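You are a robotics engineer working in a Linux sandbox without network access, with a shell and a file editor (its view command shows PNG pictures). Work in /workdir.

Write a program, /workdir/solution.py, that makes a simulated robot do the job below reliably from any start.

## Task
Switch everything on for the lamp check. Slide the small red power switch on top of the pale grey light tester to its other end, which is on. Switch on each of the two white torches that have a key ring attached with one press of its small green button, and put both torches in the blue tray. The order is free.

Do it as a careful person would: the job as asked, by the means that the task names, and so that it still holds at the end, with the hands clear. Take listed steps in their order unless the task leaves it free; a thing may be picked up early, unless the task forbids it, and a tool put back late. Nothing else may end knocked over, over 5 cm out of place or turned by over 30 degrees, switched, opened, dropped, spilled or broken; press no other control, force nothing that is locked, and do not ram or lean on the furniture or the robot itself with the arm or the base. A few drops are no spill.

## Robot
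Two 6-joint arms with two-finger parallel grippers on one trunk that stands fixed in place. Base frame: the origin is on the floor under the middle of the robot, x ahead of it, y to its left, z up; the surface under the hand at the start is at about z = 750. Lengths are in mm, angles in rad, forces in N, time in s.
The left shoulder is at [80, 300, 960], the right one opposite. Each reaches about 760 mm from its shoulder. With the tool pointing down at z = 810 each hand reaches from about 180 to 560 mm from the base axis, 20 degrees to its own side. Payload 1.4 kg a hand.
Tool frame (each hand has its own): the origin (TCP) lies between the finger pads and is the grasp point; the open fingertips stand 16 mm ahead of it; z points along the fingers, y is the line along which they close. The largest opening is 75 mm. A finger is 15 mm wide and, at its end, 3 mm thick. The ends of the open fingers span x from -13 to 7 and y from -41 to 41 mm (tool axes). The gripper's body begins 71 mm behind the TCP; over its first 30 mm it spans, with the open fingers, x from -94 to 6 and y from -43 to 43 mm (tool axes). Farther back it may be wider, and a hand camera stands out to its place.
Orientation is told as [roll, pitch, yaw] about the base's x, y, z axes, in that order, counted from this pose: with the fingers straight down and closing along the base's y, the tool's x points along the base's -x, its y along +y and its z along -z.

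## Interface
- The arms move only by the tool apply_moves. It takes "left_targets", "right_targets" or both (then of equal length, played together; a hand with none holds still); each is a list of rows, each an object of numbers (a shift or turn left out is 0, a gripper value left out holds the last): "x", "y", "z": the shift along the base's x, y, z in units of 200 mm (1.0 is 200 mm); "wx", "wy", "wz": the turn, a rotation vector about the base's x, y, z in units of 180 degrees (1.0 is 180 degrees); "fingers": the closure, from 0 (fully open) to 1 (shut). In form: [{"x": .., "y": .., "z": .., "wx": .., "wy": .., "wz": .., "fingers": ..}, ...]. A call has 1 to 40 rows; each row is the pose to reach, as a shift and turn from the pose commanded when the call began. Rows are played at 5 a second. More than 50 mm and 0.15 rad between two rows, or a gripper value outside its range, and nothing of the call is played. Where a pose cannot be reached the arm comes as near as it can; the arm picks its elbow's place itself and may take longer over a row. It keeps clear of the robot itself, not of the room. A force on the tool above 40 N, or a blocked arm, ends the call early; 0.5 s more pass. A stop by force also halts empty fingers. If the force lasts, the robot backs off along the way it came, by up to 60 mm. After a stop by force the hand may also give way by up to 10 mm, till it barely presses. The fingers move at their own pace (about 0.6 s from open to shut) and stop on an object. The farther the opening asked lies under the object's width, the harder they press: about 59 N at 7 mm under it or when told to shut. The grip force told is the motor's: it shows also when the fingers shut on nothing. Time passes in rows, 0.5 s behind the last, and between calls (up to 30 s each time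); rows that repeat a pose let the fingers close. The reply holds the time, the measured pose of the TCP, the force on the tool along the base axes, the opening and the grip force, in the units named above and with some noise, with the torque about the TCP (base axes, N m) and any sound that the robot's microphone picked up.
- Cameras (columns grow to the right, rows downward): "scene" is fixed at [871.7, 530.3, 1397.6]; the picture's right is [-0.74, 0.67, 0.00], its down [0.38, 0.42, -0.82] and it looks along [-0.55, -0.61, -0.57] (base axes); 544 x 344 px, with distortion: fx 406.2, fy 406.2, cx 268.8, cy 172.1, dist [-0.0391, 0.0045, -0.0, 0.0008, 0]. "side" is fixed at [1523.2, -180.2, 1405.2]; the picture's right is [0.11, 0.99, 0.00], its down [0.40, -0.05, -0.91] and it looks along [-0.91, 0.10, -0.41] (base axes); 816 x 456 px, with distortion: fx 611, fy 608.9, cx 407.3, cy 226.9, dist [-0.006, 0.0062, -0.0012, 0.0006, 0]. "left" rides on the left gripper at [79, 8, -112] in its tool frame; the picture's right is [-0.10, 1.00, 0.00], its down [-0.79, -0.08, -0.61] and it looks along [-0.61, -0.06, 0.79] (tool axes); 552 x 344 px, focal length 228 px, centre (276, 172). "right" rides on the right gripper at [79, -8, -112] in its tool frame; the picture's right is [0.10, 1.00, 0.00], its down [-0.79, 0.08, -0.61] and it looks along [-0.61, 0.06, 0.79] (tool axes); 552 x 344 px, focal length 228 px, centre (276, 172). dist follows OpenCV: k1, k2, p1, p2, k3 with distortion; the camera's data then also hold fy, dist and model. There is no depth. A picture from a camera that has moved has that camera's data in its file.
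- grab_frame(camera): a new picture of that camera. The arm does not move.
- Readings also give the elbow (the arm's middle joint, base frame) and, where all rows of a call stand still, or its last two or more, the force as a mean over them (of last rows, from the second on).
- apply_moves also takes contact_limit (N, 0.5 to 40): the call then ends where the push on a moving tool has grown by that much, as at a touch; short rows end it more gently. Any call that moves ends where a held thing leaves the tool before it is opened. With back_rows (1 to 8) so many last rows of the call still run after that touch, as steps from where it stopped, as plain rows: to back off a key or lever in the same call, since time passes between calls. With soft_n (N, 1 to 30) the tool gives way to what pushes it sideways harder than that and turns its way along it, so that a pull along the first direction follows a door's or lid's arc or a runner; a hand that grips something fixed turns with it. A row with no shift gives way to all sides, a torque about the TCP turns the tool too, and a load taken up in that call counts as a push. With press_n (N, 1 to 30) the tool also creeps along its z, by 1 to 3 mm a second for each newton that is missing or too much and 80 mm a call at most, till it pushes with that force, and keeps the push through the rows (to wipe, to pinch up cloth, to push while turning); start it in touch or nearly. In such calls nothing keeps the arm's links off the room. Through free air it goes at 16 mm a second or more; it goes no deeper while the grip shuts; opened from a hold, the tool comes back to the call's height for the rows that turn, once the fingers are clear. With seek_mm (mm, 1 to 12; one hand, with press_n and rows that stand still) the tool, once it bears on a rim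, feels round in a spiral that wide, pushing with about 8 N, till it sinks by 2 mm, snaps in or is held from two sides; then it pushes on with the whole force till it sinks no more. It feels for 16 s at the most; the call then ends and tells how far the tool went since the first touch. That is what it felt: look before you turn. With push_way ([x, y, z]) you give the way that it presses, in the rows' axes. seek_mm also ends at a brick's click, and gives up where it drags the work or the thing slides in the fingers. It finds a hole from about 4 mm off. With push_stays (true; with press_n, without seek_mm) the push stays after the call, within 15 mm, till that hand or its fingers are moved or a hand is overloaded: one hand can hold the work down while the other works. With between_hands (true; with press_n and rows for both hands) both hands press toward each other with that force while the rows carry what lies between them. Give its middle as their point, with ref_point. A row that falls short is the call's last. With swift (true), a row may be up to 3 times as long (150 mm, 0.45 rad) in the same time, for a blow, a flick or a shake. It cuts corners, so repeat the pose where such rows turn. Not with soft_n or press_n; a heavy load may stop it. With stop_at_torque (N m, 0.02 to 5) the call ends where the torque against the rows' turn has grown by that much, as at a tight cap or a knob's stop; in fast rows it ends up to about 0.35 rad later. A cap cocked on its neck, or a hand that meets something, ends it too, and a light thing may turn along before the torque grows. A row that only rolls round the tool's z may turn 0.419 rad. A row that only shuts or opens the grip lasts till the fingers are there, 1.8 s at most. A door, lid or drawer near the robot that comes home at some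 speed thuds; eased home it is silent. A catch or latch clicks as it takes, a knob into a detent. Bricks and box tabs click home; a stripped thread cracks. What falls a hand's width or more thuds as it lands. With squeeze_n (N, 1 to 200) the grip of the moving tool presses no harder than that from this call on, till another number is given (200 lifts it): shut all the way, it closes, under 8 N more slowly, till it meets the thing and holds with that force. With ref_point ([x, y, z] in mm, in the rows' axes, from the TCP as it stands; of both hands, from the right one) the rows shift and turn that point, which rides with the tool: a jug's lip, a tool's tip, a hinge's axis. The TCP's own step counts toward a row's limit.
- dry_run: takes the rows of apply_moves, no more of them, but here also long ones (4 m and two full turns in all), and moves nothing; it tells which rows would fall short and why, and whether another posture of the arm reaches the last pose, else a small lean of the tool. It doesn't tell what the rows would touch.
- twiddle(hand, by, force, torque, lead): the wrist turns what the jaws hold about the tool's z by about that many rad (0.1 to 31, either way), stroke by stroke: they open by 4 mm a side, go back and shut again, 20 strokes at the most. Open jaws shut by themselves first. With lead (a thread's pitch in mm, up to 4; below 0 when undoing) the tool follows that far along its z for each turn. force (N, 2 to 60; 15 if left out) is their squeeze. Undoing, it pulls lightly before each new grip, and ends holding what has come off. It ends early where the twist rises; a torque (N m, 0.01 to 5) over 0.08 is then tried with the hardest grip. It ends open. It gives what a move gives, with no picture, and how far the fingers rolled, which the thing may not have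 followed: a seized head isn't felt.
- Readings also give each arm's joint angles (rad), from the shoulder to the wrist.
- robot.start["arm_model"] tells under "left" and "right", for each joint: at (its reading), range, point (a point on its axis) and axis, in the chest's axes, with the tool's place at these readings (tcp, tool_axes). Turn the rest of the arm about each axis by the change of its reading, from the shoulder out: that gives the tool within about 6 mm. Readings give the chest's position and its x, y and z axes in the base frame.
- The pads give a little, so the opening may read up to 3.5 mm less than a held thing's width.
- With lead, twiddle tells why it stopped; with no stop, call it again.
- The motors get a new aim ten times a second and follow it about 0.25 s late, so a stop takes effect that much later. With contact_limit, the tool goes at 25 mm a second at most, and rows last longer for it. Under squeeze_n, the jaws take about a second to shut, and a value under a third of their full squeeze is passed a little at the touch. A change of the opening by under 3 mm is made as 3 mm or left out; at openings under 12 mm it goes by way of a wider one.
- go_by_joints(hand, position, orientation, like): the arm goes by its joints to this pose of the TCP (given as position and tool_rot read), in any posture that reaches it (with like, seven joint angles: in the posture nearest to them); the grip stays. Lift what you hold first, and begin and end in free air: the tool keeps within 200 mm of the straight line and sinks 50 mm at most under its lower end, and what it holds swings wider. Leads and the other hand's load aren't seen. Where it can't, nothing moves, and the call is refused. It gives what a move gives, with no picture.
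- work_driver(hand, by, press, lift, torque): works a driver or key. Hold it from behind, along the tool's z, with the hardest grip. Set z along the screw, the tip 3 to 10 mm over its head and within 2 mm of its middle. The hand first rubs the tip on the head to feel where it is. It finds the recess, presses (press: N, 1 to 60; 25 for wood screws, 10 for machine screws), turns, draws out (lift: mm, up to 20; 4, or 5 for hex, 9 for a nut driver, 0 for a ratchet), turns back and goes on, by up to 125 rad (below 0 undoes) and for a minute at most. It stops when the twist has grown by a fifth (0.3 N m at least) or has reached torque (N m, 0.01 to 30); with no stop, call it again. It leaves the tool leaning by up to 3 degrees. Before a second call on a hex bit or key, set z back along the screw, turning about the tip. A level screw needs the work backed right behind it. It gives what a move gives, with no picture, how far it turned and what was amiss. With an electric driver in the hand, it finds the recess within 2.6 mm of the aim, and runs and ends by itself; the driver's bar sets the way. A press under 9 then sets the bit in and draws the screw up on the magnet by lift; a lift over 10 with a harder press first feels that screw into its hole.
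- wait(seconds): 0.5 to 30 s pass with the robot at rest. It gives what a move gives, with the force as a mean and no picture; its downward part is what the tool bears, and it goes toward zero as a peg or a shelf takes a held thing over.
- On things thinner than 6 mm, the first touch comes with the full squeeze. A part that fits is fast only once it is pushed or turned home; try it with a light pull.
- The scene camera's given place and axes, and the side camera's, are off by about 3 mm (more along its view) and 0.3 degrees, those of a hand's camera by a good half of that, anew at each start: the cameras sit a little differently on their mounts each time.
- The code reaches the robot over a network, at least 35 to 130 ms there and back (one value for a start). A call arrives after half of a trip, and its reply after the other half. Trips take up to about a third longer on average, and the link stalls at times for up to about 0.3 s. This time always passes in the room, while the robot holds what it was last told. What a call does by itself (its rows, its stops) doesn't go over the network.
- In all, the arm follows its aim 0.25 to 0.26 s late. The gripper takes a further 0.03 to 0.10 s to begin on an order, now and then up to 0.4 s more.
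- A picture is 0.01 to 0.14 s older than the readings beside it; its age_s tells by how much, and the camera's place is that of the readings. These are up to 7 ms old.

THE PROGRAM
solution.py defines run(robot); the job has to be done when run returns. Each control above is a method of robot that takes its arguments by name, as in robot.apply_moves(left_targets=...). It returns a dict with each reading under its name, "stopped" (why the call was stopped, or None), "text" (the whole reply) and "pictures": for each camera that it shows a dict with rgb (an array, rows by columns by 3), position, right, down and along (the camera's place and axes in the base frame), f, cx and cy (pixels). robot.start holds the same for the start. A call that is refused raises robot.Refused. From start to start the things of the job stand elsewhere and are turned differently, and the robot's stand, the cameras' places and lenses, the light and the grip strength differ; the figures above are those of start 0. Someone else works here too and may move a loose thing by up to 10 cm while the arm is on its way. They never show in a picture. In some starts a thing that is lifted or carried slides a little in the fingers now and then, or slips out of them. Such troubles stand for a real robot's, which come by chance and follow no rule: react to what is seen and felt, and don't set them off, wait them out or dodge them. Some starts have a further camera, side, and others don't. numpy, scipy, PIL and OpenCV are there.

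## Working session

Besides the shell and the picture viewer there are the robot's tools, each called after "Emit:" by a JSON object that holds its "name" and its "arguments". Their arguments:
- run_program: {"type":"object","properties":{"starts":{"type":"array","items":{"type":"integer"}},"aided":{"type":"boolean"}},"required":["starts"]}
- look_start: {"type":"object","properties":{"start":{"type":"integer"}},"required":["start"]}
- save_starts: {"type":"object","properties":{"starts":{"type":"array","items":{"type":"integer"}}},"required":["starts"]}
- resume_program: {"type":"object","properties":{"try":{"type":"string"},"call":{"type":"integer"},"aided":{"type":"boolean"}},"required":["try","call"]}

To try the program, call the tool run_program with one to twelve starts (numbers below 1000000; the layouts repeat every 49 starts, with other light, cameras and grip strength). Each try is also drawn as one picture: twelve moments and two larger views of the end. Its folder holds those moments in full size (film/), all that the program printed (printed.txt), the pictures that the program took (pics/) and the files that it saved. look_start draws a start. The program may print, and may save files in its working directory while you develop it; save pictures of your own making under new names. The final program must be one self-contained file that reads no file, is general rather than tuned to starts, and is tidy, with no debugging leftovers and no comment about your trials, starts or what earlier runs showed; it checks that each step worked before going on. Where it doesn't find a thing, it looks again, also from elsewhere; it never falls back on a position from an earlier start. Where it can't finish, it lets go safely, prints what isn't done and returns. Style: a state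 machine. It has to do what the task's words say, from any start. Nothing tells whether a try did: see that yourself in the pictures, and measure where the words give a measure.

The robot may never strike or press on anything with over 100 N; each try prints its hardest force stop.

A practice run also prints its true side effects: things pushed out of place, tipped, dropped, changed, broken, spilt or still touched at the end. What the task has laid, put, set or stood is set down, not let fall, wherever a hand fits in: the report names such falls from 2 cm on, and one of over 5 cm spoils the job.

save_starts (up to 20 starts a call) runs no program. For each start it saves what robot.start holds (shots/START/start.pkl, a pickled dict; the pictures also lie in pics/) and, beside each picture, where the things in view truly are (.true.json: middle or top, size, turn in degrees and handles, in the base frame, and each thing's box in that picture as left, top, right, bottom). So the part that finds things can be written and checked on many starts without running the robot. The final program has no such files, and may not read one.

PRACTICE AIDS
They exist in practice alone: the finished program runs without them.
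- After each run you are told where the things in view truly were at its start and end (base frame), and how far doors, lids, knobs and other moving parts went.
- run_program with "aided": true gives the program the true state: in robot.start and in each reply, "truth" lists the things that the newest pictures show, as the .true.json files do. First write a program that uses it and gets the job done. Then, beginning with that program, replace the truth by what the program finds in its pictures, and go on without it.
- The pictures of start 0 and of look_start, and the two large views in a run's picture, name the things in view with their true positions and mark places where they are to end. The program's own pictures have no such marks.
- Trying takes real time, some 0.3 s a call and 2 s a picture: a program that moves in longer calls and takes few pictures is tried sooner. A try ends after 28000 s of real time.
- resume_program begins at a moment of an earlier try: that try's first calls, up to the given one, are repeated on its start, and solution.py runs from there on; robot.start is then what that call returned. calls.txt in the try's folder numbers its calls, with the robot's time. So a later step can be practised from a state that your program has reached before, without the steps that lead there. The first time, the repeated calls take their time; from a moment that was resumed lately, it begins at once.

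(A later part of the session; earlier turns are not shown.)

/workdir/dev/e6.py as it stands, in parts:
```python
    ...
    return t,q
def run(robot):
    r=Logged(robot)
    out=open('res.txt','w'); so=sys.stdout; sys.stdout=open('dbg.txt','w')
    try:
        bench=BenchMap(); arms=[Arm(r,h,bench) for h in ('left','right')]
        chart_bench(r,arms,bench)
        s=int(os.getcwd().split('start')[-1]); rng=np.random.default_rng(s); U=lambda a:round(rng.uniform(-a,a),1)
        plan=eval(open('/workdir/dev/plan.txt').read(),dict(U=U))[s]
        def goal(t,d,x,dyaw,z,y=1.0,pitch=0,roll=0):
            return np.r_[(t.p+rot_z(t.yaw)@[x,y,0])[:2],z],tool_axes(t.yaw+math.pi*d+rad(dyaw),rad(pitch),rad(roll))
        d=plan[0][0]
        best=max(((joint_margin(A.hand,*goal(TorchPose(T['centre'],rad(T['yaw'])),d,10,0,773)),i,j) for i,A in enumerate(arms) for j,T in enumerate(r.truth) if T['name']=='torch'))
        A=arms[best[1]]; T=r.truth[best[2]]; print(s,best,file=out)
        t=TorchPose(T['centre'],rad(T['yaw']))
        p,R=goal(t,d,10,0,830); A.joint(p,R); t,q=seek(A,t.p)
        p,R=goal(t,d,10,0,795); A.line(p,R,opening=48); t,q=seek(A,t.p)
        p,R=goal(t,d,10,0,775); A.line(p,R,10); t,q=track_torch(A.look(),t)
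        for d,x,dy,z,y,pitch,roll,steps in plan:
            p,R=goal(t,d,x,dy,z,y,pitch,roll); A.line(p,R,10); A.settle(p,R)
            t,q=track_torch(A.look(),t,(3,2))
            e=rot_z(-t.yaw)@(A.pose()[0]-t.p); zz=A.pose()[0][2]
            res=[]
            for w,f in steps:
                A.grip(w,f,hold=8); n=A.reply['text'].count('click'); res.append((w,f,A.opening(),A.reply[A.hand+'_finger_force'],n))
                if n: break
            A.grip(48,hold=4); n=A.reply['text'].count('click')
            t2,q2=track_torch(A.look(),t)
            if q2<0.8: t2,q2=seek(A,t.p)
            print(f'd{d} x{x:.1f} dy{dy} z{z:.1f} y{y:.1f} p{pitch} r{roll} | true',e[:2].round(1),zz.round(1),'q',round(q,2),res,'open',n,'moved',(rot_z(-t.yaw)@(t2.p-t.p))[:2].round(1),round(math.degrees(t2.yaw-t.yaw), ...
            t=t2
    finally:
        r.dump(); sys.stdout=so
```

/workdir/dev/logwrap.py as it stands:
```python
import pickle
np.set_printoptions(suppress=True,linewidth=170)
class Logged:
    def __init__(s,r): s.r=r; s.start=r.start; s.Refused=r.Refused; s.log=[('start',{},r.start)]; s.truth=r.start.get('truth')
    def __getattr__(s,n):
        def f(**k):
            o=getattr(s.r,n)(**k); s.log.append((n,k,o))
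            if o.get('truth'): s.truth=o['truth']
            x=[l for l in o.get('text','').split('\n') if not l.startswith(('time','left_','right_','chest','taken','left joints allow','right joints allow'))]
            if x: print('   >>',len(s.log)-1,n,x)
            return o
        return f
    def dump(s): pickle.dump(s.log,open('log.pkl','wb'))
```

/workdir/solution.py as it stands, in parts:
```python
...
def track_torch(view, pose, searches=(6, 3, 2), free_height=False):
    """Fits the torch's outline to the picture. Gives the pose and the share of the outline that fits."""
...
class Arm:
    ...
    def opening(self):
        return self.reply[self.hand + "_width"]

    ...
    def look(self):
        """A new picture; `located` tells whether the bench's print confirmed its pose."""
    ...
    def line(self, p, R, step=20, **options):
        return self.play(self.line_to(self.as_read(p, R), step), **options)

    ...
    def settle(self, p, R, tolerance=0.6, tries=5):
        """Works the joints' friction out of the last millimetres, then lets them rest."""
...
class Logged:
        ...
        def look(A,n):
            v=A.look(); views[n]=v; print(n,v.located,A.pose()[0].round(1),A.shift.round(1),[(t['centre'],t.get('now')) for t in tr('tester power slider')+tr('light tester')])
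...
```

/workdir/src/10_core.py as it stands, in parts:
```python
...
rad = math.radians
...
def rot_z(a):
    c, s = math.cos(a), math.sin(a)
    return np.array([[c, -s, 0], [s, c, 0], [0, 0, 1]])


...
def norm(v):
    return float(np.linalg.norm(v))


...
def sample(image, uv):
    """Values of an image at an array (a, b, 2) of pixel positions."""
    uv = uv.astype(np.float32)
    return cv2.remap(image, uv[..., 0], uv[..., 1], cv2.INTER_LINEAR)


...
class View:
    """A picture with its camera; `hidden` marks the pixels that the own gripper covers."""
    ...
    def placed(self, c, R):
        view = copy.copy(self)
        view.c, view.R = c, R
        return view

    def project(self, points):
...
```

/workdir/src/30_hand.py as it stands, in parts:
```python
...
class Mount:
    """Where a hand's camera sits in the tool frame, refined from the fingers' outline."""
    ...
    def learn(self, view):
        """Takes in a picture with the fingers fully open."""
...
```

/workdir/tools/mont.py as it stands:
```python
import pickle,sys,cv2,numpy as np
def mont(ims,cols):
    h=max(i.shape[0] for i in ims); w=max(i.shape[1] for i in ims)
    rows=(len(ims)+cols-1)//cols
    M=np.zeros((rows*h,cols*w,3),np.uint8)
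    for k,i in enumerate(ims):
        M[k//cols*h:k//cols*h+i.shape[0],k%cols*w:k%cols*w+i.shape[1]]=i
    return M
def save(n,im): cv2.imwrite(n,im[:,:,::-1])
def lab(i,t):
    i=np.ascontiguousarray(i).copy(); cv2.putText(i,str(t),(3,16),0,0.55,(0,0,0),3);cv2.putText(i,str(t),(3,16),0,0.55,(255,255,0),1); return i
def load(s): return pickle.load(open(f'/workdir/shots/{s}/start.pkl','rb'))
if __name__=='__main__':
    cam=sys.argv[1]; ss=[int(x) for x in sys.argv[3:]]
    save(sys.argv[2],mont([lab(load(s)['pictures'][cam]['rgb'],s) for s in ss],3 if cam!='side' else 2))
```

```bash
cd /workdir; cat runs/010_start25/dbg.txt runs/010_start29/dbg.txt | cut -c1-420
```

```text
chart scene 2 (array([-7.4, -0.1,  8.8]), array([-0.01, -0.39,  0.1 ]))
chart side 2 (array([ 1.9, -0.2,  2.7]), array([ 0.18, -0.08,  0.07]))
{'name': 'tester power slider', 'centre': [547.0, 271.0, 817.0], 'handles': [[547.0, 271.0, 818.0]], 'moves': 'slides', 'axis': [1.0, 0.0, 0.0], 'now': 0.0, 'shut_open': [0.0, 10.0]} {'name': 'light tester', 'centre': [490.0, 300.0, 781.0], 'size': [90.0, 230.0, 62.0], 'yaw': -90.0, 'tilt': 0, 'foot_top_z': [750.0, 812.0]} {'name': 'blue parts tray', 'centre': [450.0, -214.0, 770.0], 'size': [150.0, 190.0, 40.0], 'ya
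-0.0014769333922610706
0.5025704553757715
pre1 True [523.6 274.7 897.7] [-1.8  1.  -4.1] [([547.0, 271.0, 817.0], 0.0), ([490.0, 300.0, 781.0], None)]
0.07246478109205512
pre2 True [486.4 274.6 906.9] [-2.6  3.3  0.3] [([547.0, 271.0, 817.0], 0.0), ([490.0, 300.0, 781.0], None)]
0.08966745414692667
pre3 True [489.4 266.2 900. ] [-0.3 -0.9 -2.6] [([547.0, 271.0, 817.0], 0.0), ([490.0, 300.0, 781.0], None)]
0.9685383638686229
pre4 True [514.6 274.3 850.7] [-1.6  0.8 -7. ] [([547.0, 271.0, 817.0], 0.0), ([490.0, 300.0, 781.0], None)]
closed True [519.2 271.1 849.8] [-1.2  0.5 -6.2] [([547.0, 271.0, 817.0], 0.0), ([490.0, 300.0, 781.0], None)]
   settle 3 [0.2 0.3 0.5]
low True [519.1 271.  830.5] [-1.5  0.2 -6.6] [([547.0, 271.0, 817.0], 0.0), ([490.0, 300.0, 781.0], None)]
push -8 None [-4.6, 0.2, -0.5]
push-8 True [526.8 270.5 832.5] [-1.4 -0.3 -6.4] [([547.0, 271.0, 817.0], 0.0), ([490.0, 300.0, 781.0], None)]
push -4 None [-4.6, 0.1, 0.4]
push-4 True [530.3 270.2 833. ] [-1.6 -1.1 -6.3] [([547.0, 271.0, 817.0], 0.1), ([490.0, 300.0, 781.0], None)]
push 0 None [-5.2, 0.5, 2.0]
push0 True [530.7 270.2 833.2] [-1.6 -1.5 -5.9] [([547.0, 271.0, 817.0], 0.1), ([490.0, 300.0, 781.0], None)]
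push 4 None [-7.0, -0.2, 2.1]
push4 True [530.8 270.2 833.3] [-1.7 -1.9 -5.9] [([547.0, 271.0, 817.0], 0.2), ([490.0, 300.0, 781.0], None)]
push 7 None [-7.1, -0.5, 2.6]
push7 True [532.8 270.2 833.3] [-1.9 -1.9 -6. ] [([549.0, 271.0, 817.0], 2.1), ([490.0, 300.0, 781.0], None)]
push 10 None [-7.4, -0.5, 2.6]
push10 True [535.2 270.2 833.3] [-1.7 -1.8 -5.9] [([551.0, 271.0, 817.0], 4.4), ([490.0, 300.0, 781.0], None)]
post0 True [507.9 272.  876.3] [-1.5 -0.7 -7.2] [([551.0, 271.0, 817.0], 4.5), ([490.0, 300.0, 781.0], None)]
post1 True [525.5 270.7 905.4] [-1.9 -1.  -4.2] [([551.0, 271.0, 817.0], 4.5), ([490.0, 300.0, 781.0], None)]
tray0 True [ 409.6 -223.8  932.2] [-0.1 -2.7  0.3] [([551.0, 271.0, 817.0], 4.5), ([490.0, 300.0, 781.0], None)]
tray1 True [ 409.3 -225.5  926.4] [-1.  -3.9 -0.9] [([551.0, 271.0, 817.0], 4.5), ([490.0, 300.0, 781.0], None)]
self0 True [405.2  98.4 888.1] [ 2.   7.6 -0.9] [([551.0, 271.0, 817.0], 4.5), ([490.0, 300.0, 781.0], None)]
other0 True [ 398.9 -218.3  898.1] [-2.3 -1.7 -1.3] [([551.0, 271.0, 817.0], 4.5), ([490.0, 300.0, 781.0], None)]
self1 True [400.6  94.5 883.9] [1.9 9.8 0.1] [([551.0, 271.0, 817.0], 4.5), ([490.0, 300.0, 781.0], None)]
other1 True [ 398.9 -218.3  898.2] [-2.3 -1.7 -1.2] [([551.0, 271.0, 817.0], 4.5), ([490.0, 300.0, 781.0], None)]
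self2 True [400.4  95.1 874.8] [ 2.4 12.7 -0.6] [([551.0, 271.0, 817.0], 4.5), ([490.0, 300.0, 781.0], None)]
other2 True [ 398.7 -218.4  898.2] [-2.5 -1.8 -1.2] [([551.0, 271.0, 817.0], 4.5), ([490.0, 300.0, 781.0], None)]
self3 True [399.4  83.  878.2] [ 2.1  7.  -4.2] [([551.0, 271.0, 817.0], 4.5), ([490.0, 300.0, 781.0], None)]
other3 True [ 398.7 -218.5  898.1] [-2.5 -1.9 -1.3] [([551.0, 271.0, 817.0], 4.5), ([490.0, 300.0, 781.0], None)]
chart scene 2 (array([-1.6,  2.1, -0.7]), array([ 0.  , -0.12, -0.13]))
chart side 2 (array([-1.9,  0.8,  0.9]), array([ 0.06, -0.2 ,  0.24]))
{'name': 'tester power slider', 'centre': [597.0, 171.0, 817.0], 'handles': [[597.0, 171.0, 818.0]], 'moves': 'slides', 'axis': [1.0, 0.0, 0.0], 'now': 0.0, 'shut_open': [0.0, 10.0]} {'name': 'light tester', 'centre': [540.0, 200.0, 781.0], 'size': [90.0, 230.0, 62.0], 'yaw': -90.0, 'tilt': 0, 'foot_top_z': [750.0, 812.0]} {'name': 'blue parts tray', 'centre': [467.0, -291.0, 770.0], 'size': [150.0, 190.0, 40.0], 'ya
-1.0
0.07694449797131142
pre1 True [578.2 173.5 902. ] [-0.5  1.6 -2. ] [([597.0, 171.0, 817.0], 0.0), ([540.0, 200.0, 781.0], None)]
-1.0
-1.0
0.7664523803862875
pre4 True [567.6 171.9 853.7] [-1.   1.8 -2.8] [([597.0, 171.0, 817.0], 0.0), ([540.0, 200.0, 781.0], None)]
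closed True [568.5 171.6 847. ] [-1.   1.6 -2. ] [([597.0, 171.0, 817.0], 0.0), ([540.0, 200.0, 781.0], None)]
   settle 4 [-1.1  1.2 -2.3]
low True [568.  171.6 828. ] [-1.1  1.  -2.2] [([597.0, 171.0, 817.0], 0.0), ([540.0, 200.0, 781.0], None)]
push -8 None [-5.4, 1.5, 0.2]
push-8 True [576.5 169.3 835.1] [-1.5 -0.7 -1.9] [([597.0, 171.0, 817.0], 0.0), ([540.0, 200.0, 781.0], None)]
push -4 None [-6.5, 1.2, 1.1]
push-4 True [580.6 169.7 834.5] [-1.5 -0.5 -2. ] [([597.0, 171.0, 817.0], 0.0), ([540.0, 200.0, 781.0], None)]
push 0 None [-6.3, 0.8, 0.8]
push0 True [584.  168.8 834.8] [-1.8 -1.1 -1.9] [([597.0, 171.0, 817.0], 0.1), ([540.0, 200.0, 781.0], None)]
push 4 None [-7.3, 1.4, 1.1]
push4 True [584.9 168.7 835.2] [-1.7 -1.  -2.1] [([597.0, 171.0, 817.0], 0.1), ([540.0, 200.0, 781.0], None)]
push 7 None [-7.7, 1.8, 1.5]
push7 True [585.1 168.7 835.3] [-1.9 -0.9 -2. ] [([597.0, 171.0, 817.0], 0.1), ([540.0, 200.0, 781.0], None)]
push 10 None [-4.5, -0.4, 3.0]
push10 True [585.3 168.7 835.4] [-2.  -1.2 -1.7] [([597.0, 171.0, 817.0], 0.2), ([540.0, 200.0, 781.0], None)]
post0 True [558.9 175.4 874.2] [-0.7  1.7 -2.7] [([597.0, 171.0, 817.0], 0.2), ([540.0, 200.0, 781.0], None)]
post1 True [577.5 165.6 902.8] [-1.2 -1.2 -2.1] [([597.0, 171.0, 817.0], 0.2), ([540.0, 200.0, 781.0], None)]
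tray0 True [ 425.9 -296.   932.1] [-0.5 -1.4  0.1] [([597.0, 171.0, 817.0], 0.2), ([540.0, 200.0, 781.0], None)]
tray1 True [ 428.2 -292.8  925.8] [ 0.3 -1.1 -0.5] [([597.0, 171.0, 817.0], 0.2), ([540.0, 200.0, 781.0], None)]
self0 True [403.   96.3 874.7] [ 1.2  3.3 -2. ] [([597.0, 171.0, 817.0], 0.2), ([540.0, 200.0, 781.0], None)]
other0 True [ 401.8 -219.7  895.7] [ 0.7  0.5 -2.1] [([597.0, 171.0, 817.0], 0.2), ([540.0, 200.0, 781.0], None)]
self1 True [399.1  91.1 882. ] [ 1.8  3.  -1.3] [([597.0, 171.0, 817.0], 0.2), ([540.0, 200.0, 781.0], None)]
other1 True [ 401.6 -219.7  895.6] [ 0.5  0.5 -2.2] [([597.0, 171.0, 817.0], 0.2), ([540.0, 200.0, 781.0], None)]
self2 True [399.9  93.1 875.4] [ 1.3  2.9 -1.9] [([597.0, 171.0, 817.0], 0.2), ([540.0, 200.0, 781.0], None)]
other2 True [ 401.5 -219.6  895.5] [ 0.4  0.6 -2.3] [([597.0, 171.0, 817.0], 0.2), ([540.0, 200.0, 781.0], None)]
self3 True [397.2  87.8 875.8] [ 0.5  2.5 -2.5] [([597.0, 171.0, 817.0], 0.2), ([540.0, 200.0, 781.0], None)]
other3 True [ 401.3 -219.7  895.5] [ 0.2  0.5 -2.3] [([597.0, 171.0, 817.0], 0.2), ([540.0, 200.0, 781.0], None)]
```

```bash
cd /workdir; cat > tools/vw.py <<'EOF'
import pickle,sys,glob
sys.path.insert(0,'/workdir/tools')
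for f in sorted(glob.glob('/workdir/src/*.py')): exec(compile(open(f).read(),f,'exec'))
from mont import *
np.set_printoptions(suppress=True,linewidth=170)
def views(run):
    out={}
    for k,d in pickle.load(open(f'/workdir/runs/{run}/views.pkl','rb')).items():
        if isinstance(d,dict):
            v=View.__new__(View); v.__dict__.update(d); out[k]=v
        else: out[k]=d
    return out
EOF
python - <<'EOF'
exec(open('tools/vw.py').read())
V=views('010_start25')
save('v/a.png',mont([lab(V[k].rgb,k) for k in 'pre1 pre2 pre3 pre4 closed low push10 post0 tray0 other0 other1 other2'.split()],3))
EOF
```

```text
(no output)
```

View /workdir/v/a.png

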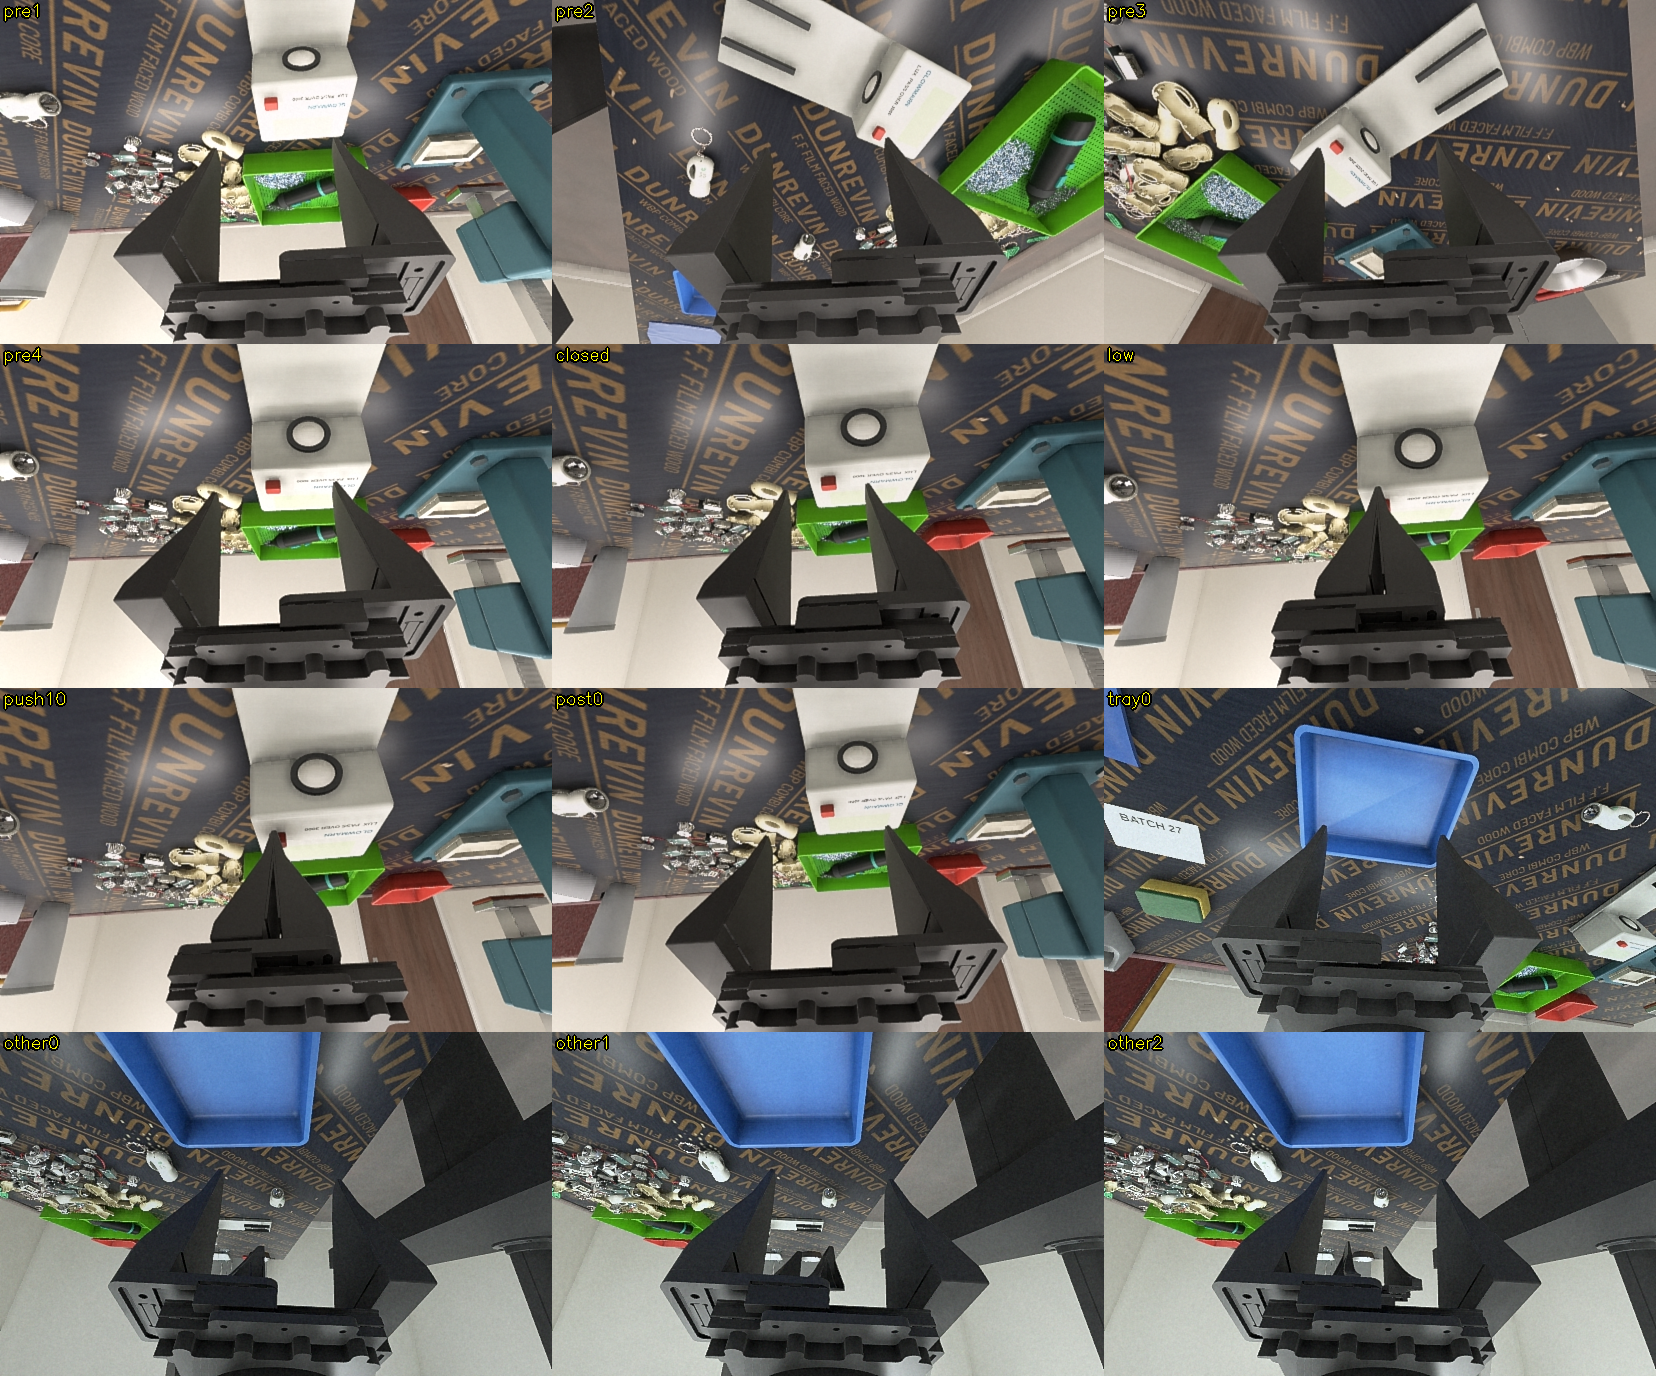

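```bash
cd /workdir; python - <<'EOF'
exec(open('tools/vw.py').read())
ims=[]
for run in ('010_start25','010_start29'):
  V=views(run)
  for c,n in (('side',0),('side',2),('side',3),('scene',2)):
    v=V[f'{c}{n}']; p,R=V[f'pose{n}']
    # rectify onto plane through tool: xz plane or yz plane whichever faces camera
    d=(v.c-p)@R; xz=abs(d[1])>abs(d[0])
    a,b=np.meshgrid(np.arange(-170,170,0.85),np.arange(-290,60,0.85))
    P=np.stack([a,0*a,b] if xz else [0*a,a,b],-1)@R.T+p
    im=sample(v.rgb,v.project(P)); im=(255*(im/255.)**0.6).astype(np.uint8)
    for t in range(-150,151,50):
        for z in range(-250,51,50): cv2.circle(im,(int((t+170)/.85),int((z+290)/.85)),2,(255,0,0) if t or z else (0,255,0),-1)
    ims.append(lab(im,f"{c}{n} {'xz' if xz else 'yz'} {(d/norm(d)).round(1)}"))
save('v/a.png',mont(ims,4))
EOF
```

```text
(no output)
```

View /workdir/v/a.png

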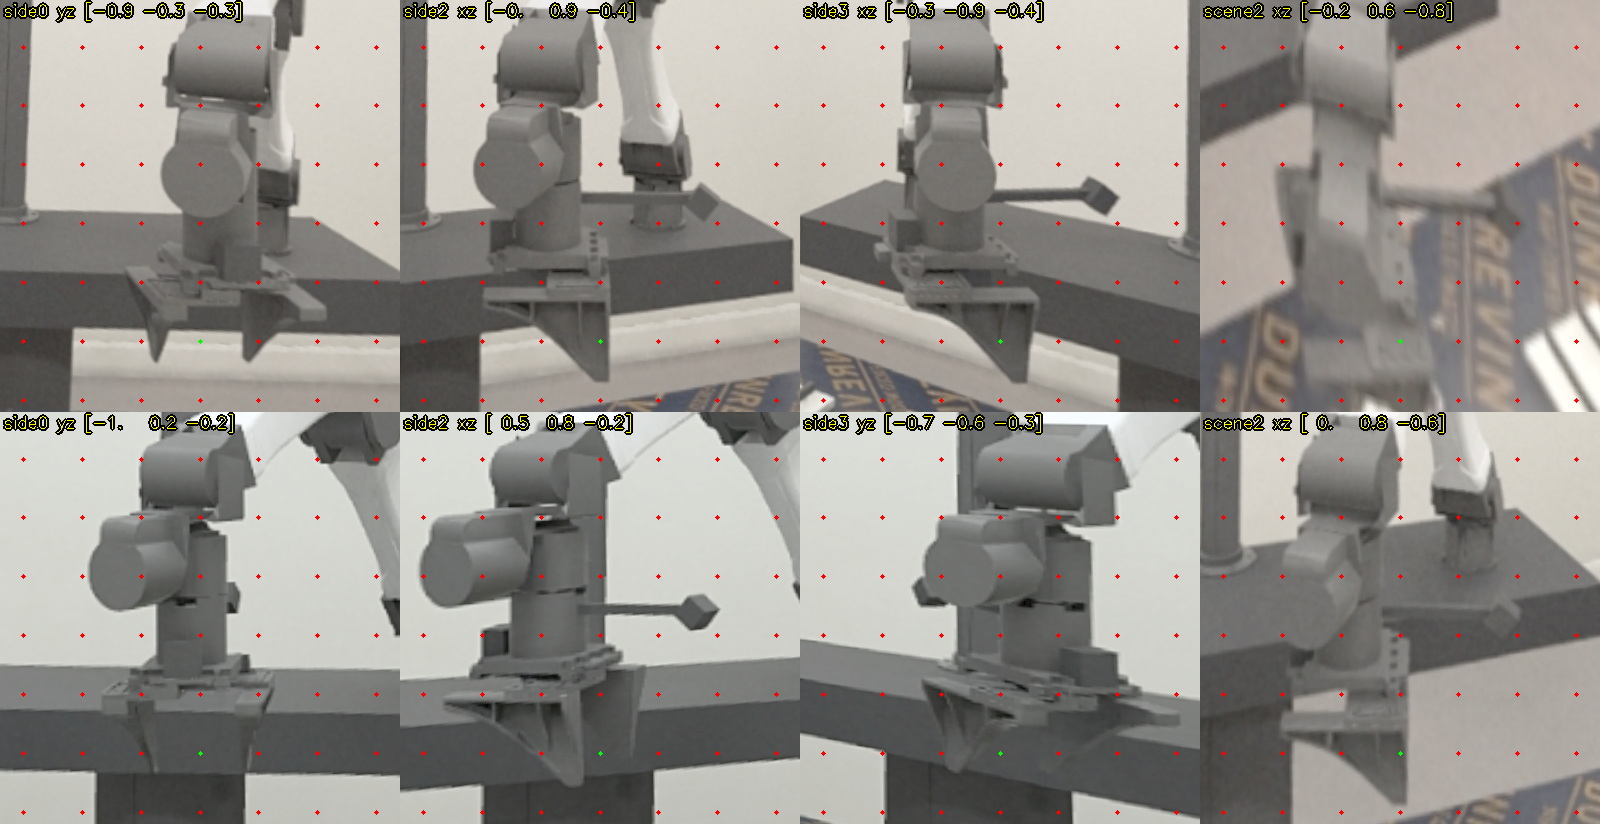

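```bash
cd /workdir; python - <<'EOF'
exec(open('tools/vw.py').read())
V=views('010_start25')
def rect(v,c,yaw,z,xs,ys,st):
    a,b=np.meshgrid(np.arange(*xs,st),np.arange(*ys,st)[::-1])
    P=np.stack([a,b,0*a],-1)@rot_z(yaw).T+[c[0],c[1],z]
    im=sample(v.rgb,v.project(P)).copy()
    for t in range(int(xs[0])//10*10+10,int(xs[1]),10):
        for u in range(int(ys[0])//10*10+10,int(ys[1]),10): cv2.circle(im,(int((t-xs[0])/st),int((ys[1]-st-u)/st)),2 if t%50==0 and u%50==0 else 1,(255,0,255) if t or u else (0,255,0),-1)
    return im
c=(489.2,300.5)
ims=[lab(rect(V[k],c,0,z,(-130,130),(-60,60),1/3),f'{k} {z}') for k,z in (('pre2',812),('pre3',812),('pre2',758),('pre3',758),('pre2',822),('pre1',822))]
ims+=[lab(rect(V[k],(449.2,-214),rad(98),z,(-130,130),(-90,90),1/3),f'{k} {z}') for k,z in (('tray0',790),('tray0',753))]
save('v/a.png',np.vstack([mont(ims[:6],2),mont(ims[6:],2)]))
EOF
```

```text
(no output)
```

View /workdir/v/a.png

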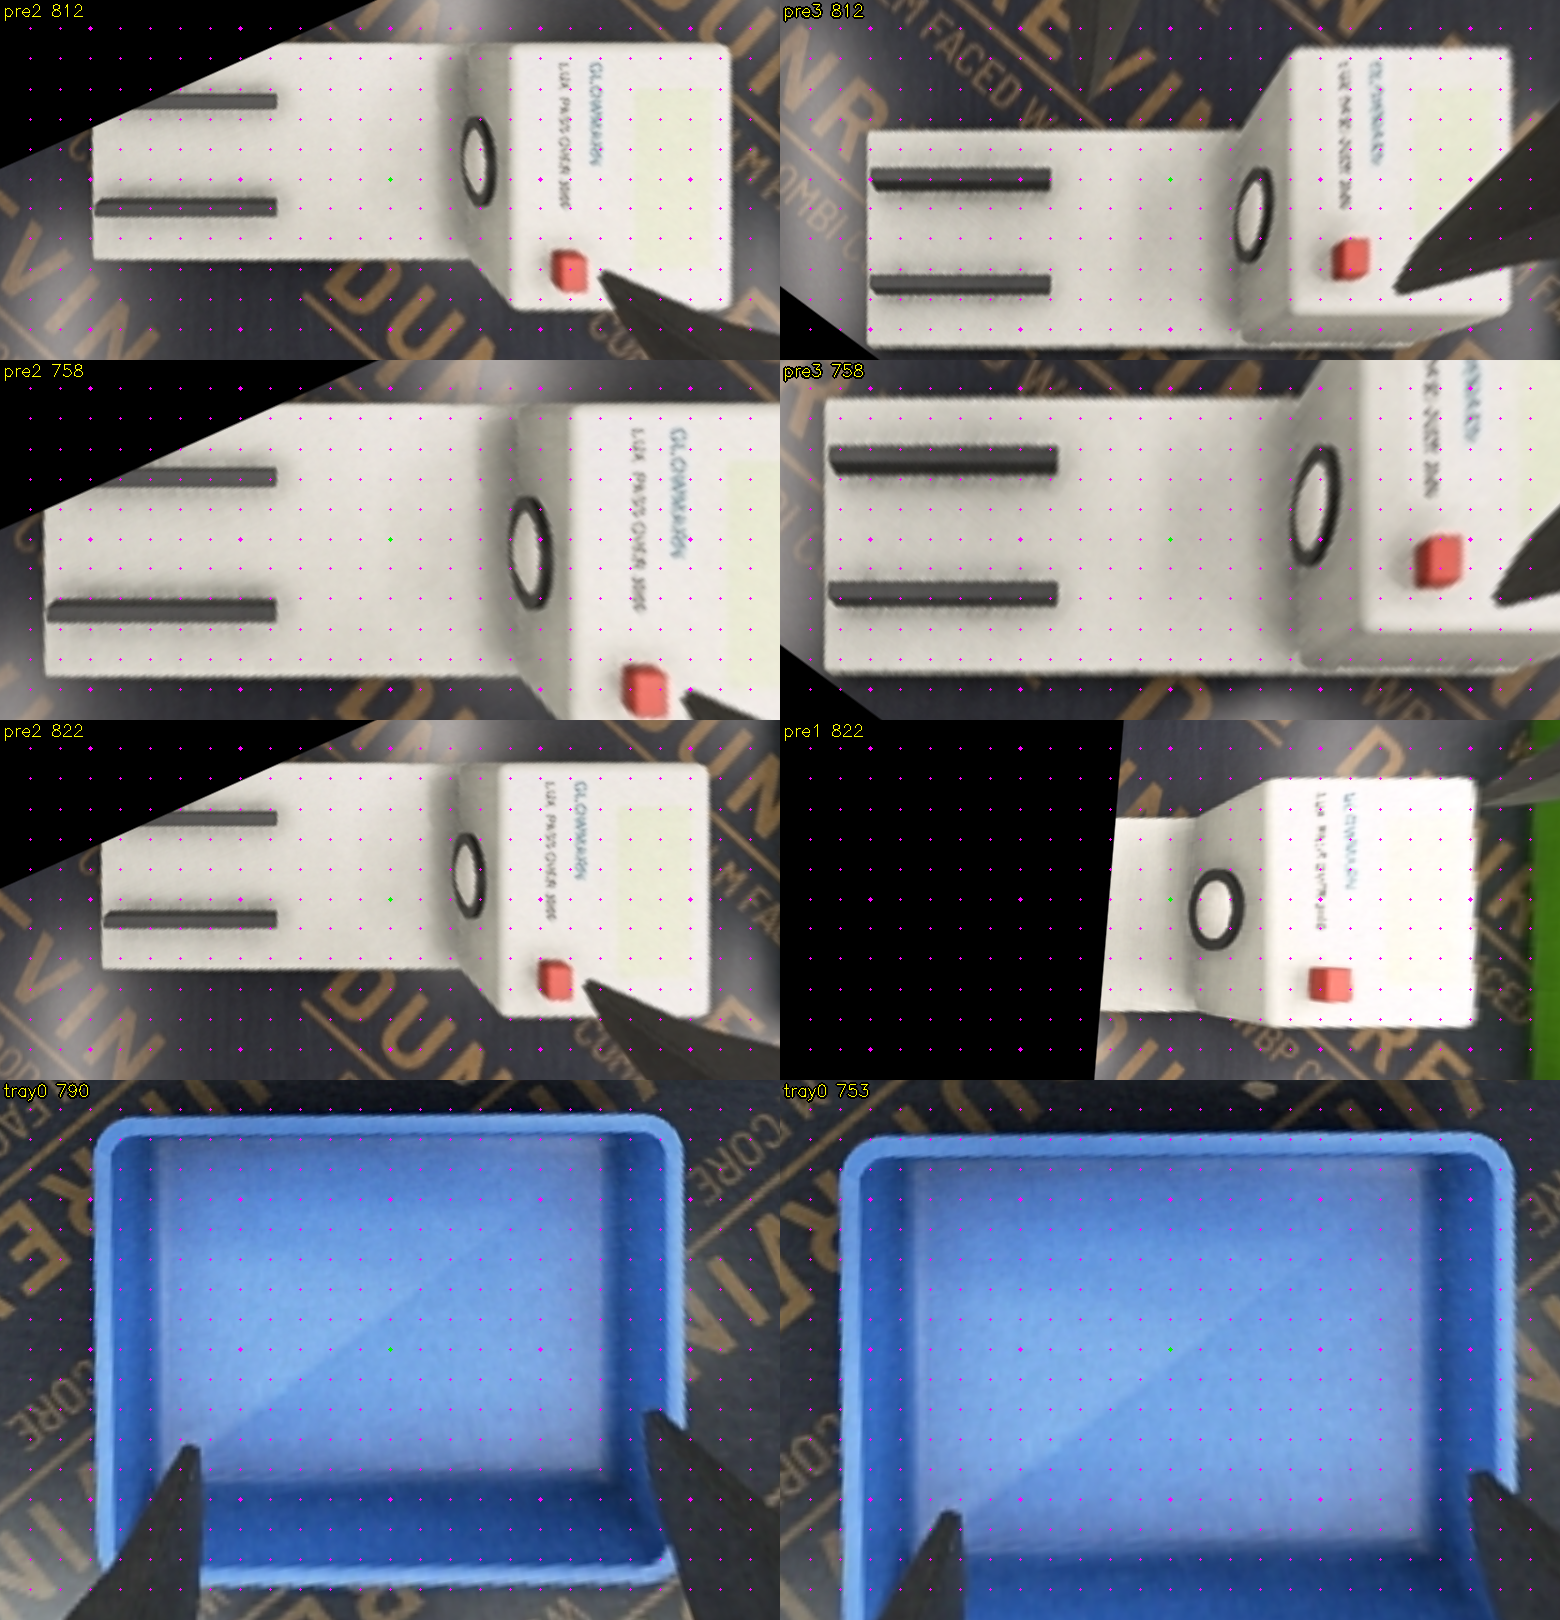

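```bash
cd /workdir; python - <<'EOF'
exec(open('tools/vw.py').read())
ims=[]
for run,hand in (('009_start19','right'),('009_start29','right'),('009_start25','left'),('008_start1','left')):
    L=pickle.load(open(f'runs/{run}/log.pkl','rb')); n=0; got={}
    w=75
    for c,k,o in L[1:]:
        n+=o.get('text','').count('click')
        if c=='apply_moves': w=o[hand+'_width']; z=o[hand+'_position'][2]
        if c=='grab_frame' and w>40 and z<785: got.setdefault(n%2,[]).append(o['pictures'][hand]['rgb'])
    ims+=[lab(got[0][1][:300,70:490],run+' off'),lab(got[1][1][:300,70:490],'on')]
save('v/a.png',mont(ims,4))
EOF
```

```text
(no output)
```

View /workdir/v/a.png

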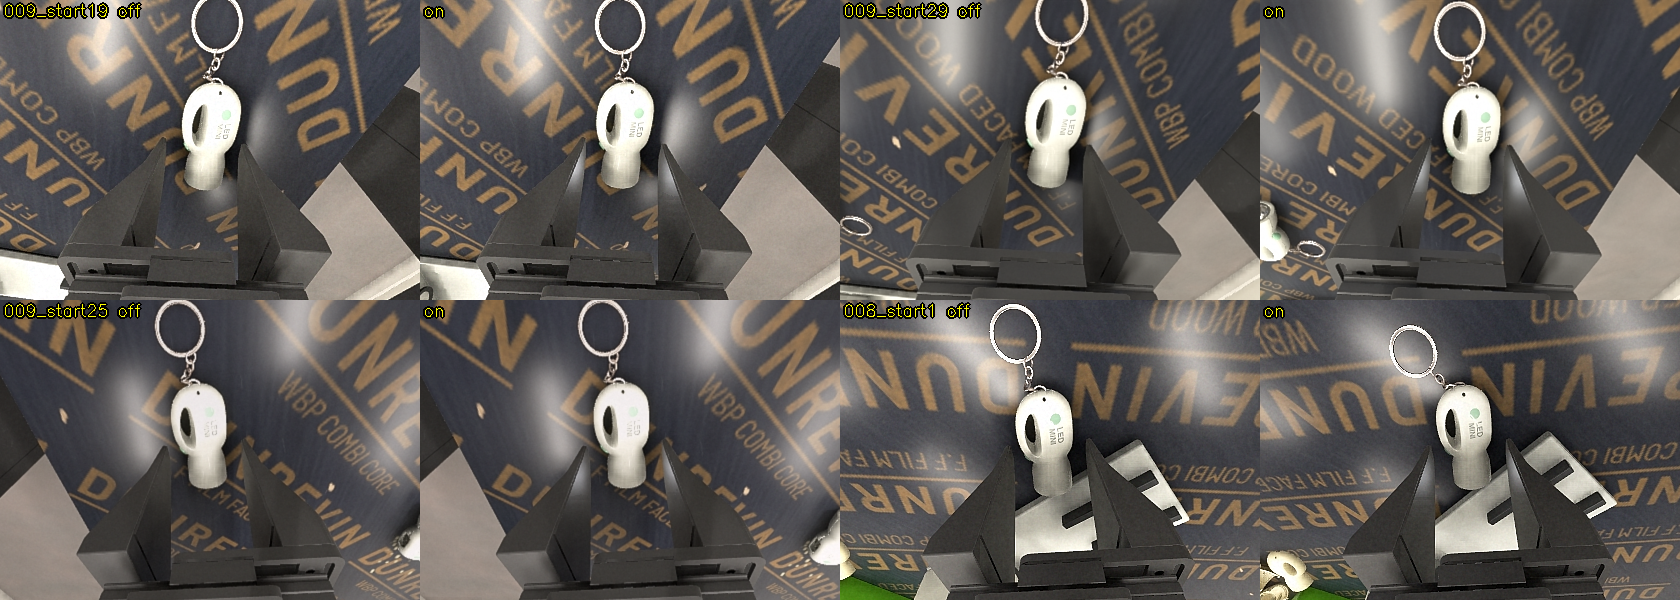

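```bash
cd /workdir; python - <<'EOF'
exec(open('tools/vw.py').read())
rows=[]
for run,hand in (('009_start19','right'),('009_start29','right'),('009_start25','left'),('008_start1','left'),('008_start19','right')):
    L=pickle.load(open(f'runs/{run}/log.pkl','rb')); n=0; got={0:[],1:[]}; M=Mount(hand)
    M.learn(View(L[0][2]['pictures'][hand])); w=75; acc={0:[],1:[]}
    for c,k,o in L[1:]:
        n+=o.get('text','').count('click')
        if c=='apply_moves': w=o[hand+'_width']; z=o[hand+'_position'][2]
        if c=='grab_frame' and w>70: M.learn(View(o['pictures'][hand]))
        if c=='grab_frame' and 40<w<60 and z<785:
            v=View(o['pictures'][hand]).placed(M.c,M.R); g=v.rgb.astype(np.float32).mean(2)
            a,b=np.meshgrid(np.arange(-40,10,.4),np.arange(-35,18,.4))
            acc[n%2].append(np.hstack([sample(g,v.project(np.stack([a,0*a+s*w/2,b],-1))) for s in (-1,1)]))
            def patch(x,z): 
                a,b=np.meshgrid(np.arange(x-3,x+3.1),np.arange(z-2,z+2.1)); return [np.median(sample(g,v.project(np.stack([a,0*a+s*w/2,b],-1)))) for s in (-1,1)]
            got[n%2].append((np.mean(patch(-10,0))+5)/(np.mean(patch(0,-22))+5))
    print(run,'off',np.round(got[0],2),'\n   on',np.round(got[1],2))
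    rows.append(np.hstack([np.mean(acc[k],0) for k in (0,1)]))
im=np.clip(np.vstack(rows)*1.6,0,255).astype(np.uint8); cv2.imwrite('v/a.png',im)
EOF
```

```text
009_start19 off [1.12 1.09 1.07 1.1  1.04 1.07 1.09 1.06 1.06 1.1  1.05 1.   0.74] 
   on [0.79 0.88 0.86 0.77 0.79 0.68 0.72 0.81 0.81 0.78 0.87 0.8  0.85 0.68 0.96 1.07]
009_start29 off [1.11 1.05 1.09 1.06 1.05 1.08 1.05 1.07 1.07 1.06 1.07 1.12 1.12] 
   on [0.87 0.71 0.74 0.82 0.94 0.73 0.84 0.79 0.78 0.78 0.78 0.84 0.73 0.72 0.89 0.88]
009_start25 off [1.14 1.13 1.14 1.12 1.12 1.13 1.17 1.18 1.15 1.14 0.96 0.86 0.82 0.91 1.14] 
   on [0.94 0.92 0.85 0.94 0.96 0.88 0.94 0.79 0.94 0.96 1.11 1.12 1.13 1.14]
008_start1 off [0.92 0.9  0.89 0.92 0.93 0.92 0.84] 
   on [0.68 0.83 0.85]
008_start19 off [1.07 1.05 1.11 1.1  1.07 1.05 1.09] 
   on [0.8  0.85 0.84]
```

```bash
cd /workdir; python - <<'EOF'
exec(open('tools/vw.py').read())
rows=[]
for run,hand in (('009_start19','right'),('009_start25','left'),('009_start29','right')):
    L=pickle.load(open(f'runs/{run}/log.pkl','rb')); n=0; M=Mount(hand)
    M.learn(View(L[0][2]['pictures'][hand])); w=75; seq=[]; acc={0:[],1:[]}
    for c,k,o in L[1:]:
        m=o.get('text','').count('click'); n+=m
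        if c=='apply_moves':
            w=o[hand+'_width']; z=o[hand+'_position'][2]
            if w<35: seq.append(f'[{w}:{m}]')
        if c=='grab_frame' and w>70: M.learn(View(o['pictures'][hand]))
        if c=='grab_frame' and 40<w<60 and z<785:
            v=View(o['pictures'][hand]).placed(M.c,M.R); g=v.rgb.astype(np.float32).mean(2)
            a,b=np.meshgrid(np.arange(-40,10,.3),np.arange(-45,18,.3))
            acc[n%2].append(np.hstack([sample(g,v.project(np.stack([a,0*a+s*w/2,b],-1))) for s in (-1,1)]))
            def patch(x,z): 
                a,b=np.meshgrid(np.arange(x-3,x+3.1),np.arange(z-2,z+2.1)); return [np.median(sample(g,v.project(np.stack([a,0*a+s*w/2,b],-1)))) for s in (-1,1)]
            seq.append(int(np.mean(patch(0,-15))))
    print(run,*seq)
    rows.append(np.hstack([np.median(acc[k],0) for k in (0,1)]))
im=np.clip(np.vstack(rows)*1.6,0,255).astype(np.uint8); cv2.imwrite('v/a.png',im)
EOF
```

```text
009_start19 68 73 [28.3:1] 124 147 [28.6:1] 69 64 [28.6:1] 137 151 [28.6:1] 56 60 [28.6:1] 130 133 [29.6:0] [29.4:0] 148 130 [28.6:1] 56 57 [28.1:1] 123 152 [28.6:1] 58 56 [27.6:1] 128 127 [28.6:1] 57 49 [27.0:1] 111 136 [29.4:0] [29.1:0] 48 54 [28.6:1] 133
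009_start25 61 65 [28.4:1] 127 122 [27.6:1] 66 69 [28.4:1] 135 132 [28.8:1] 71 72 [29.2:0] [28.4:1] 115 115 [27.6:1] 70 70 [27.6:1] 129 129 [28.2:1] 66 71 [28.4:1] 138 130 [26.8:1] 112 125 [26.8:1] 64 67 [27.0:1] 107 127 [26.8:1] 67 75 [27.2:0] [25.6:1] 64
009_start29 63 63 [26.3:1] 111 139 [29.2:0] [29.0:0] 132 135 [25.6:2] 120 143 [28.7:1] 63 56 [29.4:0] [28.3:1] 126 131 [27.1:1] 56 50 [28.4:1] 115 134 [28.7:1] 51 49 [28.6:1] 125 147 [28.9:1] 54 48 [29.5:0] [28.6:1] 136 116 [28.2:1] 50 54 [28.0:1] 111 130 [28.4:1] 53
```

View /workdir/v/a.png

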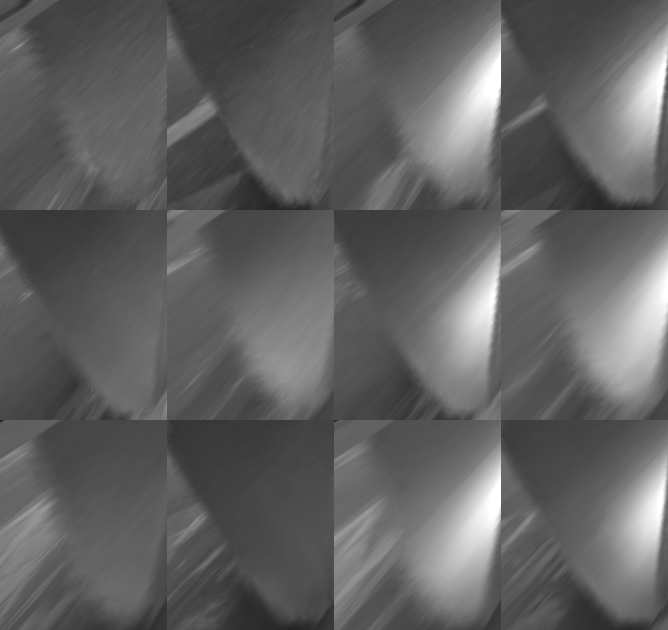

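```bash
cd /workdir; python - <<'EOF'
s=open('dev/e6.py').read()
s=s.replace("def run(robot):","""def glow(A,v):
    g=v.rgb.astype(np.float32).mean(2); v=v.placed(A.mount.c,A.mount.R); w=A.opening()
    def patch(x,z):
        a,b=np.meshgrid(np.arange(x-3,x+3.1),np.arange(z-3,z+3.1)); return np.mean([np.median(sample(g,v.project(np.stack([a,0*a+s*w/2,b],-1)))) for s in (-1,1)])
    return round(float(patch(1,-14)/patch(-22,-28)),2)
def run(robot):""")
s=s.replace("t,q=track_torch(A.look(),t,(3,2))\n","v=A.look(); g0=glow(A,v); t,q=track_torch(v,t,(3,2))\n")
s=s.replace("t2,q2=track_torch(A.look(),t)\n","v=A.look(); g1=glow(A,v); t2,q2=track_torch(v,t)\n")
s=s.replace("""print(f'd{d} x{x:.1f} dy{dy} z{z:.1f} y{y:.1f} p{pitch} r{roll} | true',e[:2].round(1),zz.round(1),'q',round(q,2),res,'open',n,""","""print(f'x{x:.1f} dy{dy:.0f} z{z:.1f} y{y:.1f} p{pitch} | true',e[:2].round(1),zz.round(1),res[0][2:],g0,g1,""")
s=s.replace("A.line(p,R,10); A.settle(p,R)","A.line(p,R,10,opening=48); A.settle(p,R)")
open('dev/e6.py','w').write(s)
EOF
cat > dev/plan.txt <<'EOF'
{13:[(0,9.7+U(2),6+U(2),774+U(1.5),1+U(1.5),0,0,[(27.8,6)]) for i in range(16)],
 20:[(0,9.2+U(2),10+U(2),774+U(1.5),1+U(1.5),0,0,[(27.8,6)]) for i in range(12)],
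 24:[(0,10+U(2),4+U(2),773+U(1.5),1+U(1.5),15,0,[(27.8,6)]) for i in range(14)]}
EOF
sed -i 's/rad(dyaw),rad(pitch),rad(roll))/rad(dyaw),rad(pitch),rad(roll))/; s/return np.r_\[(t.p+rot_z(t.yaw)@\[x,y,0\])\[:2\],z\]/return np.r_[(t.p+rot_z(t.yaw)@[x-9*math.tan(rad(pitch)),y,0])[:2],z]/' dev/e6.py
cat src/*.py dev/logwrap.py dev/e6.py > solution.py
```

```text
(no output)
```

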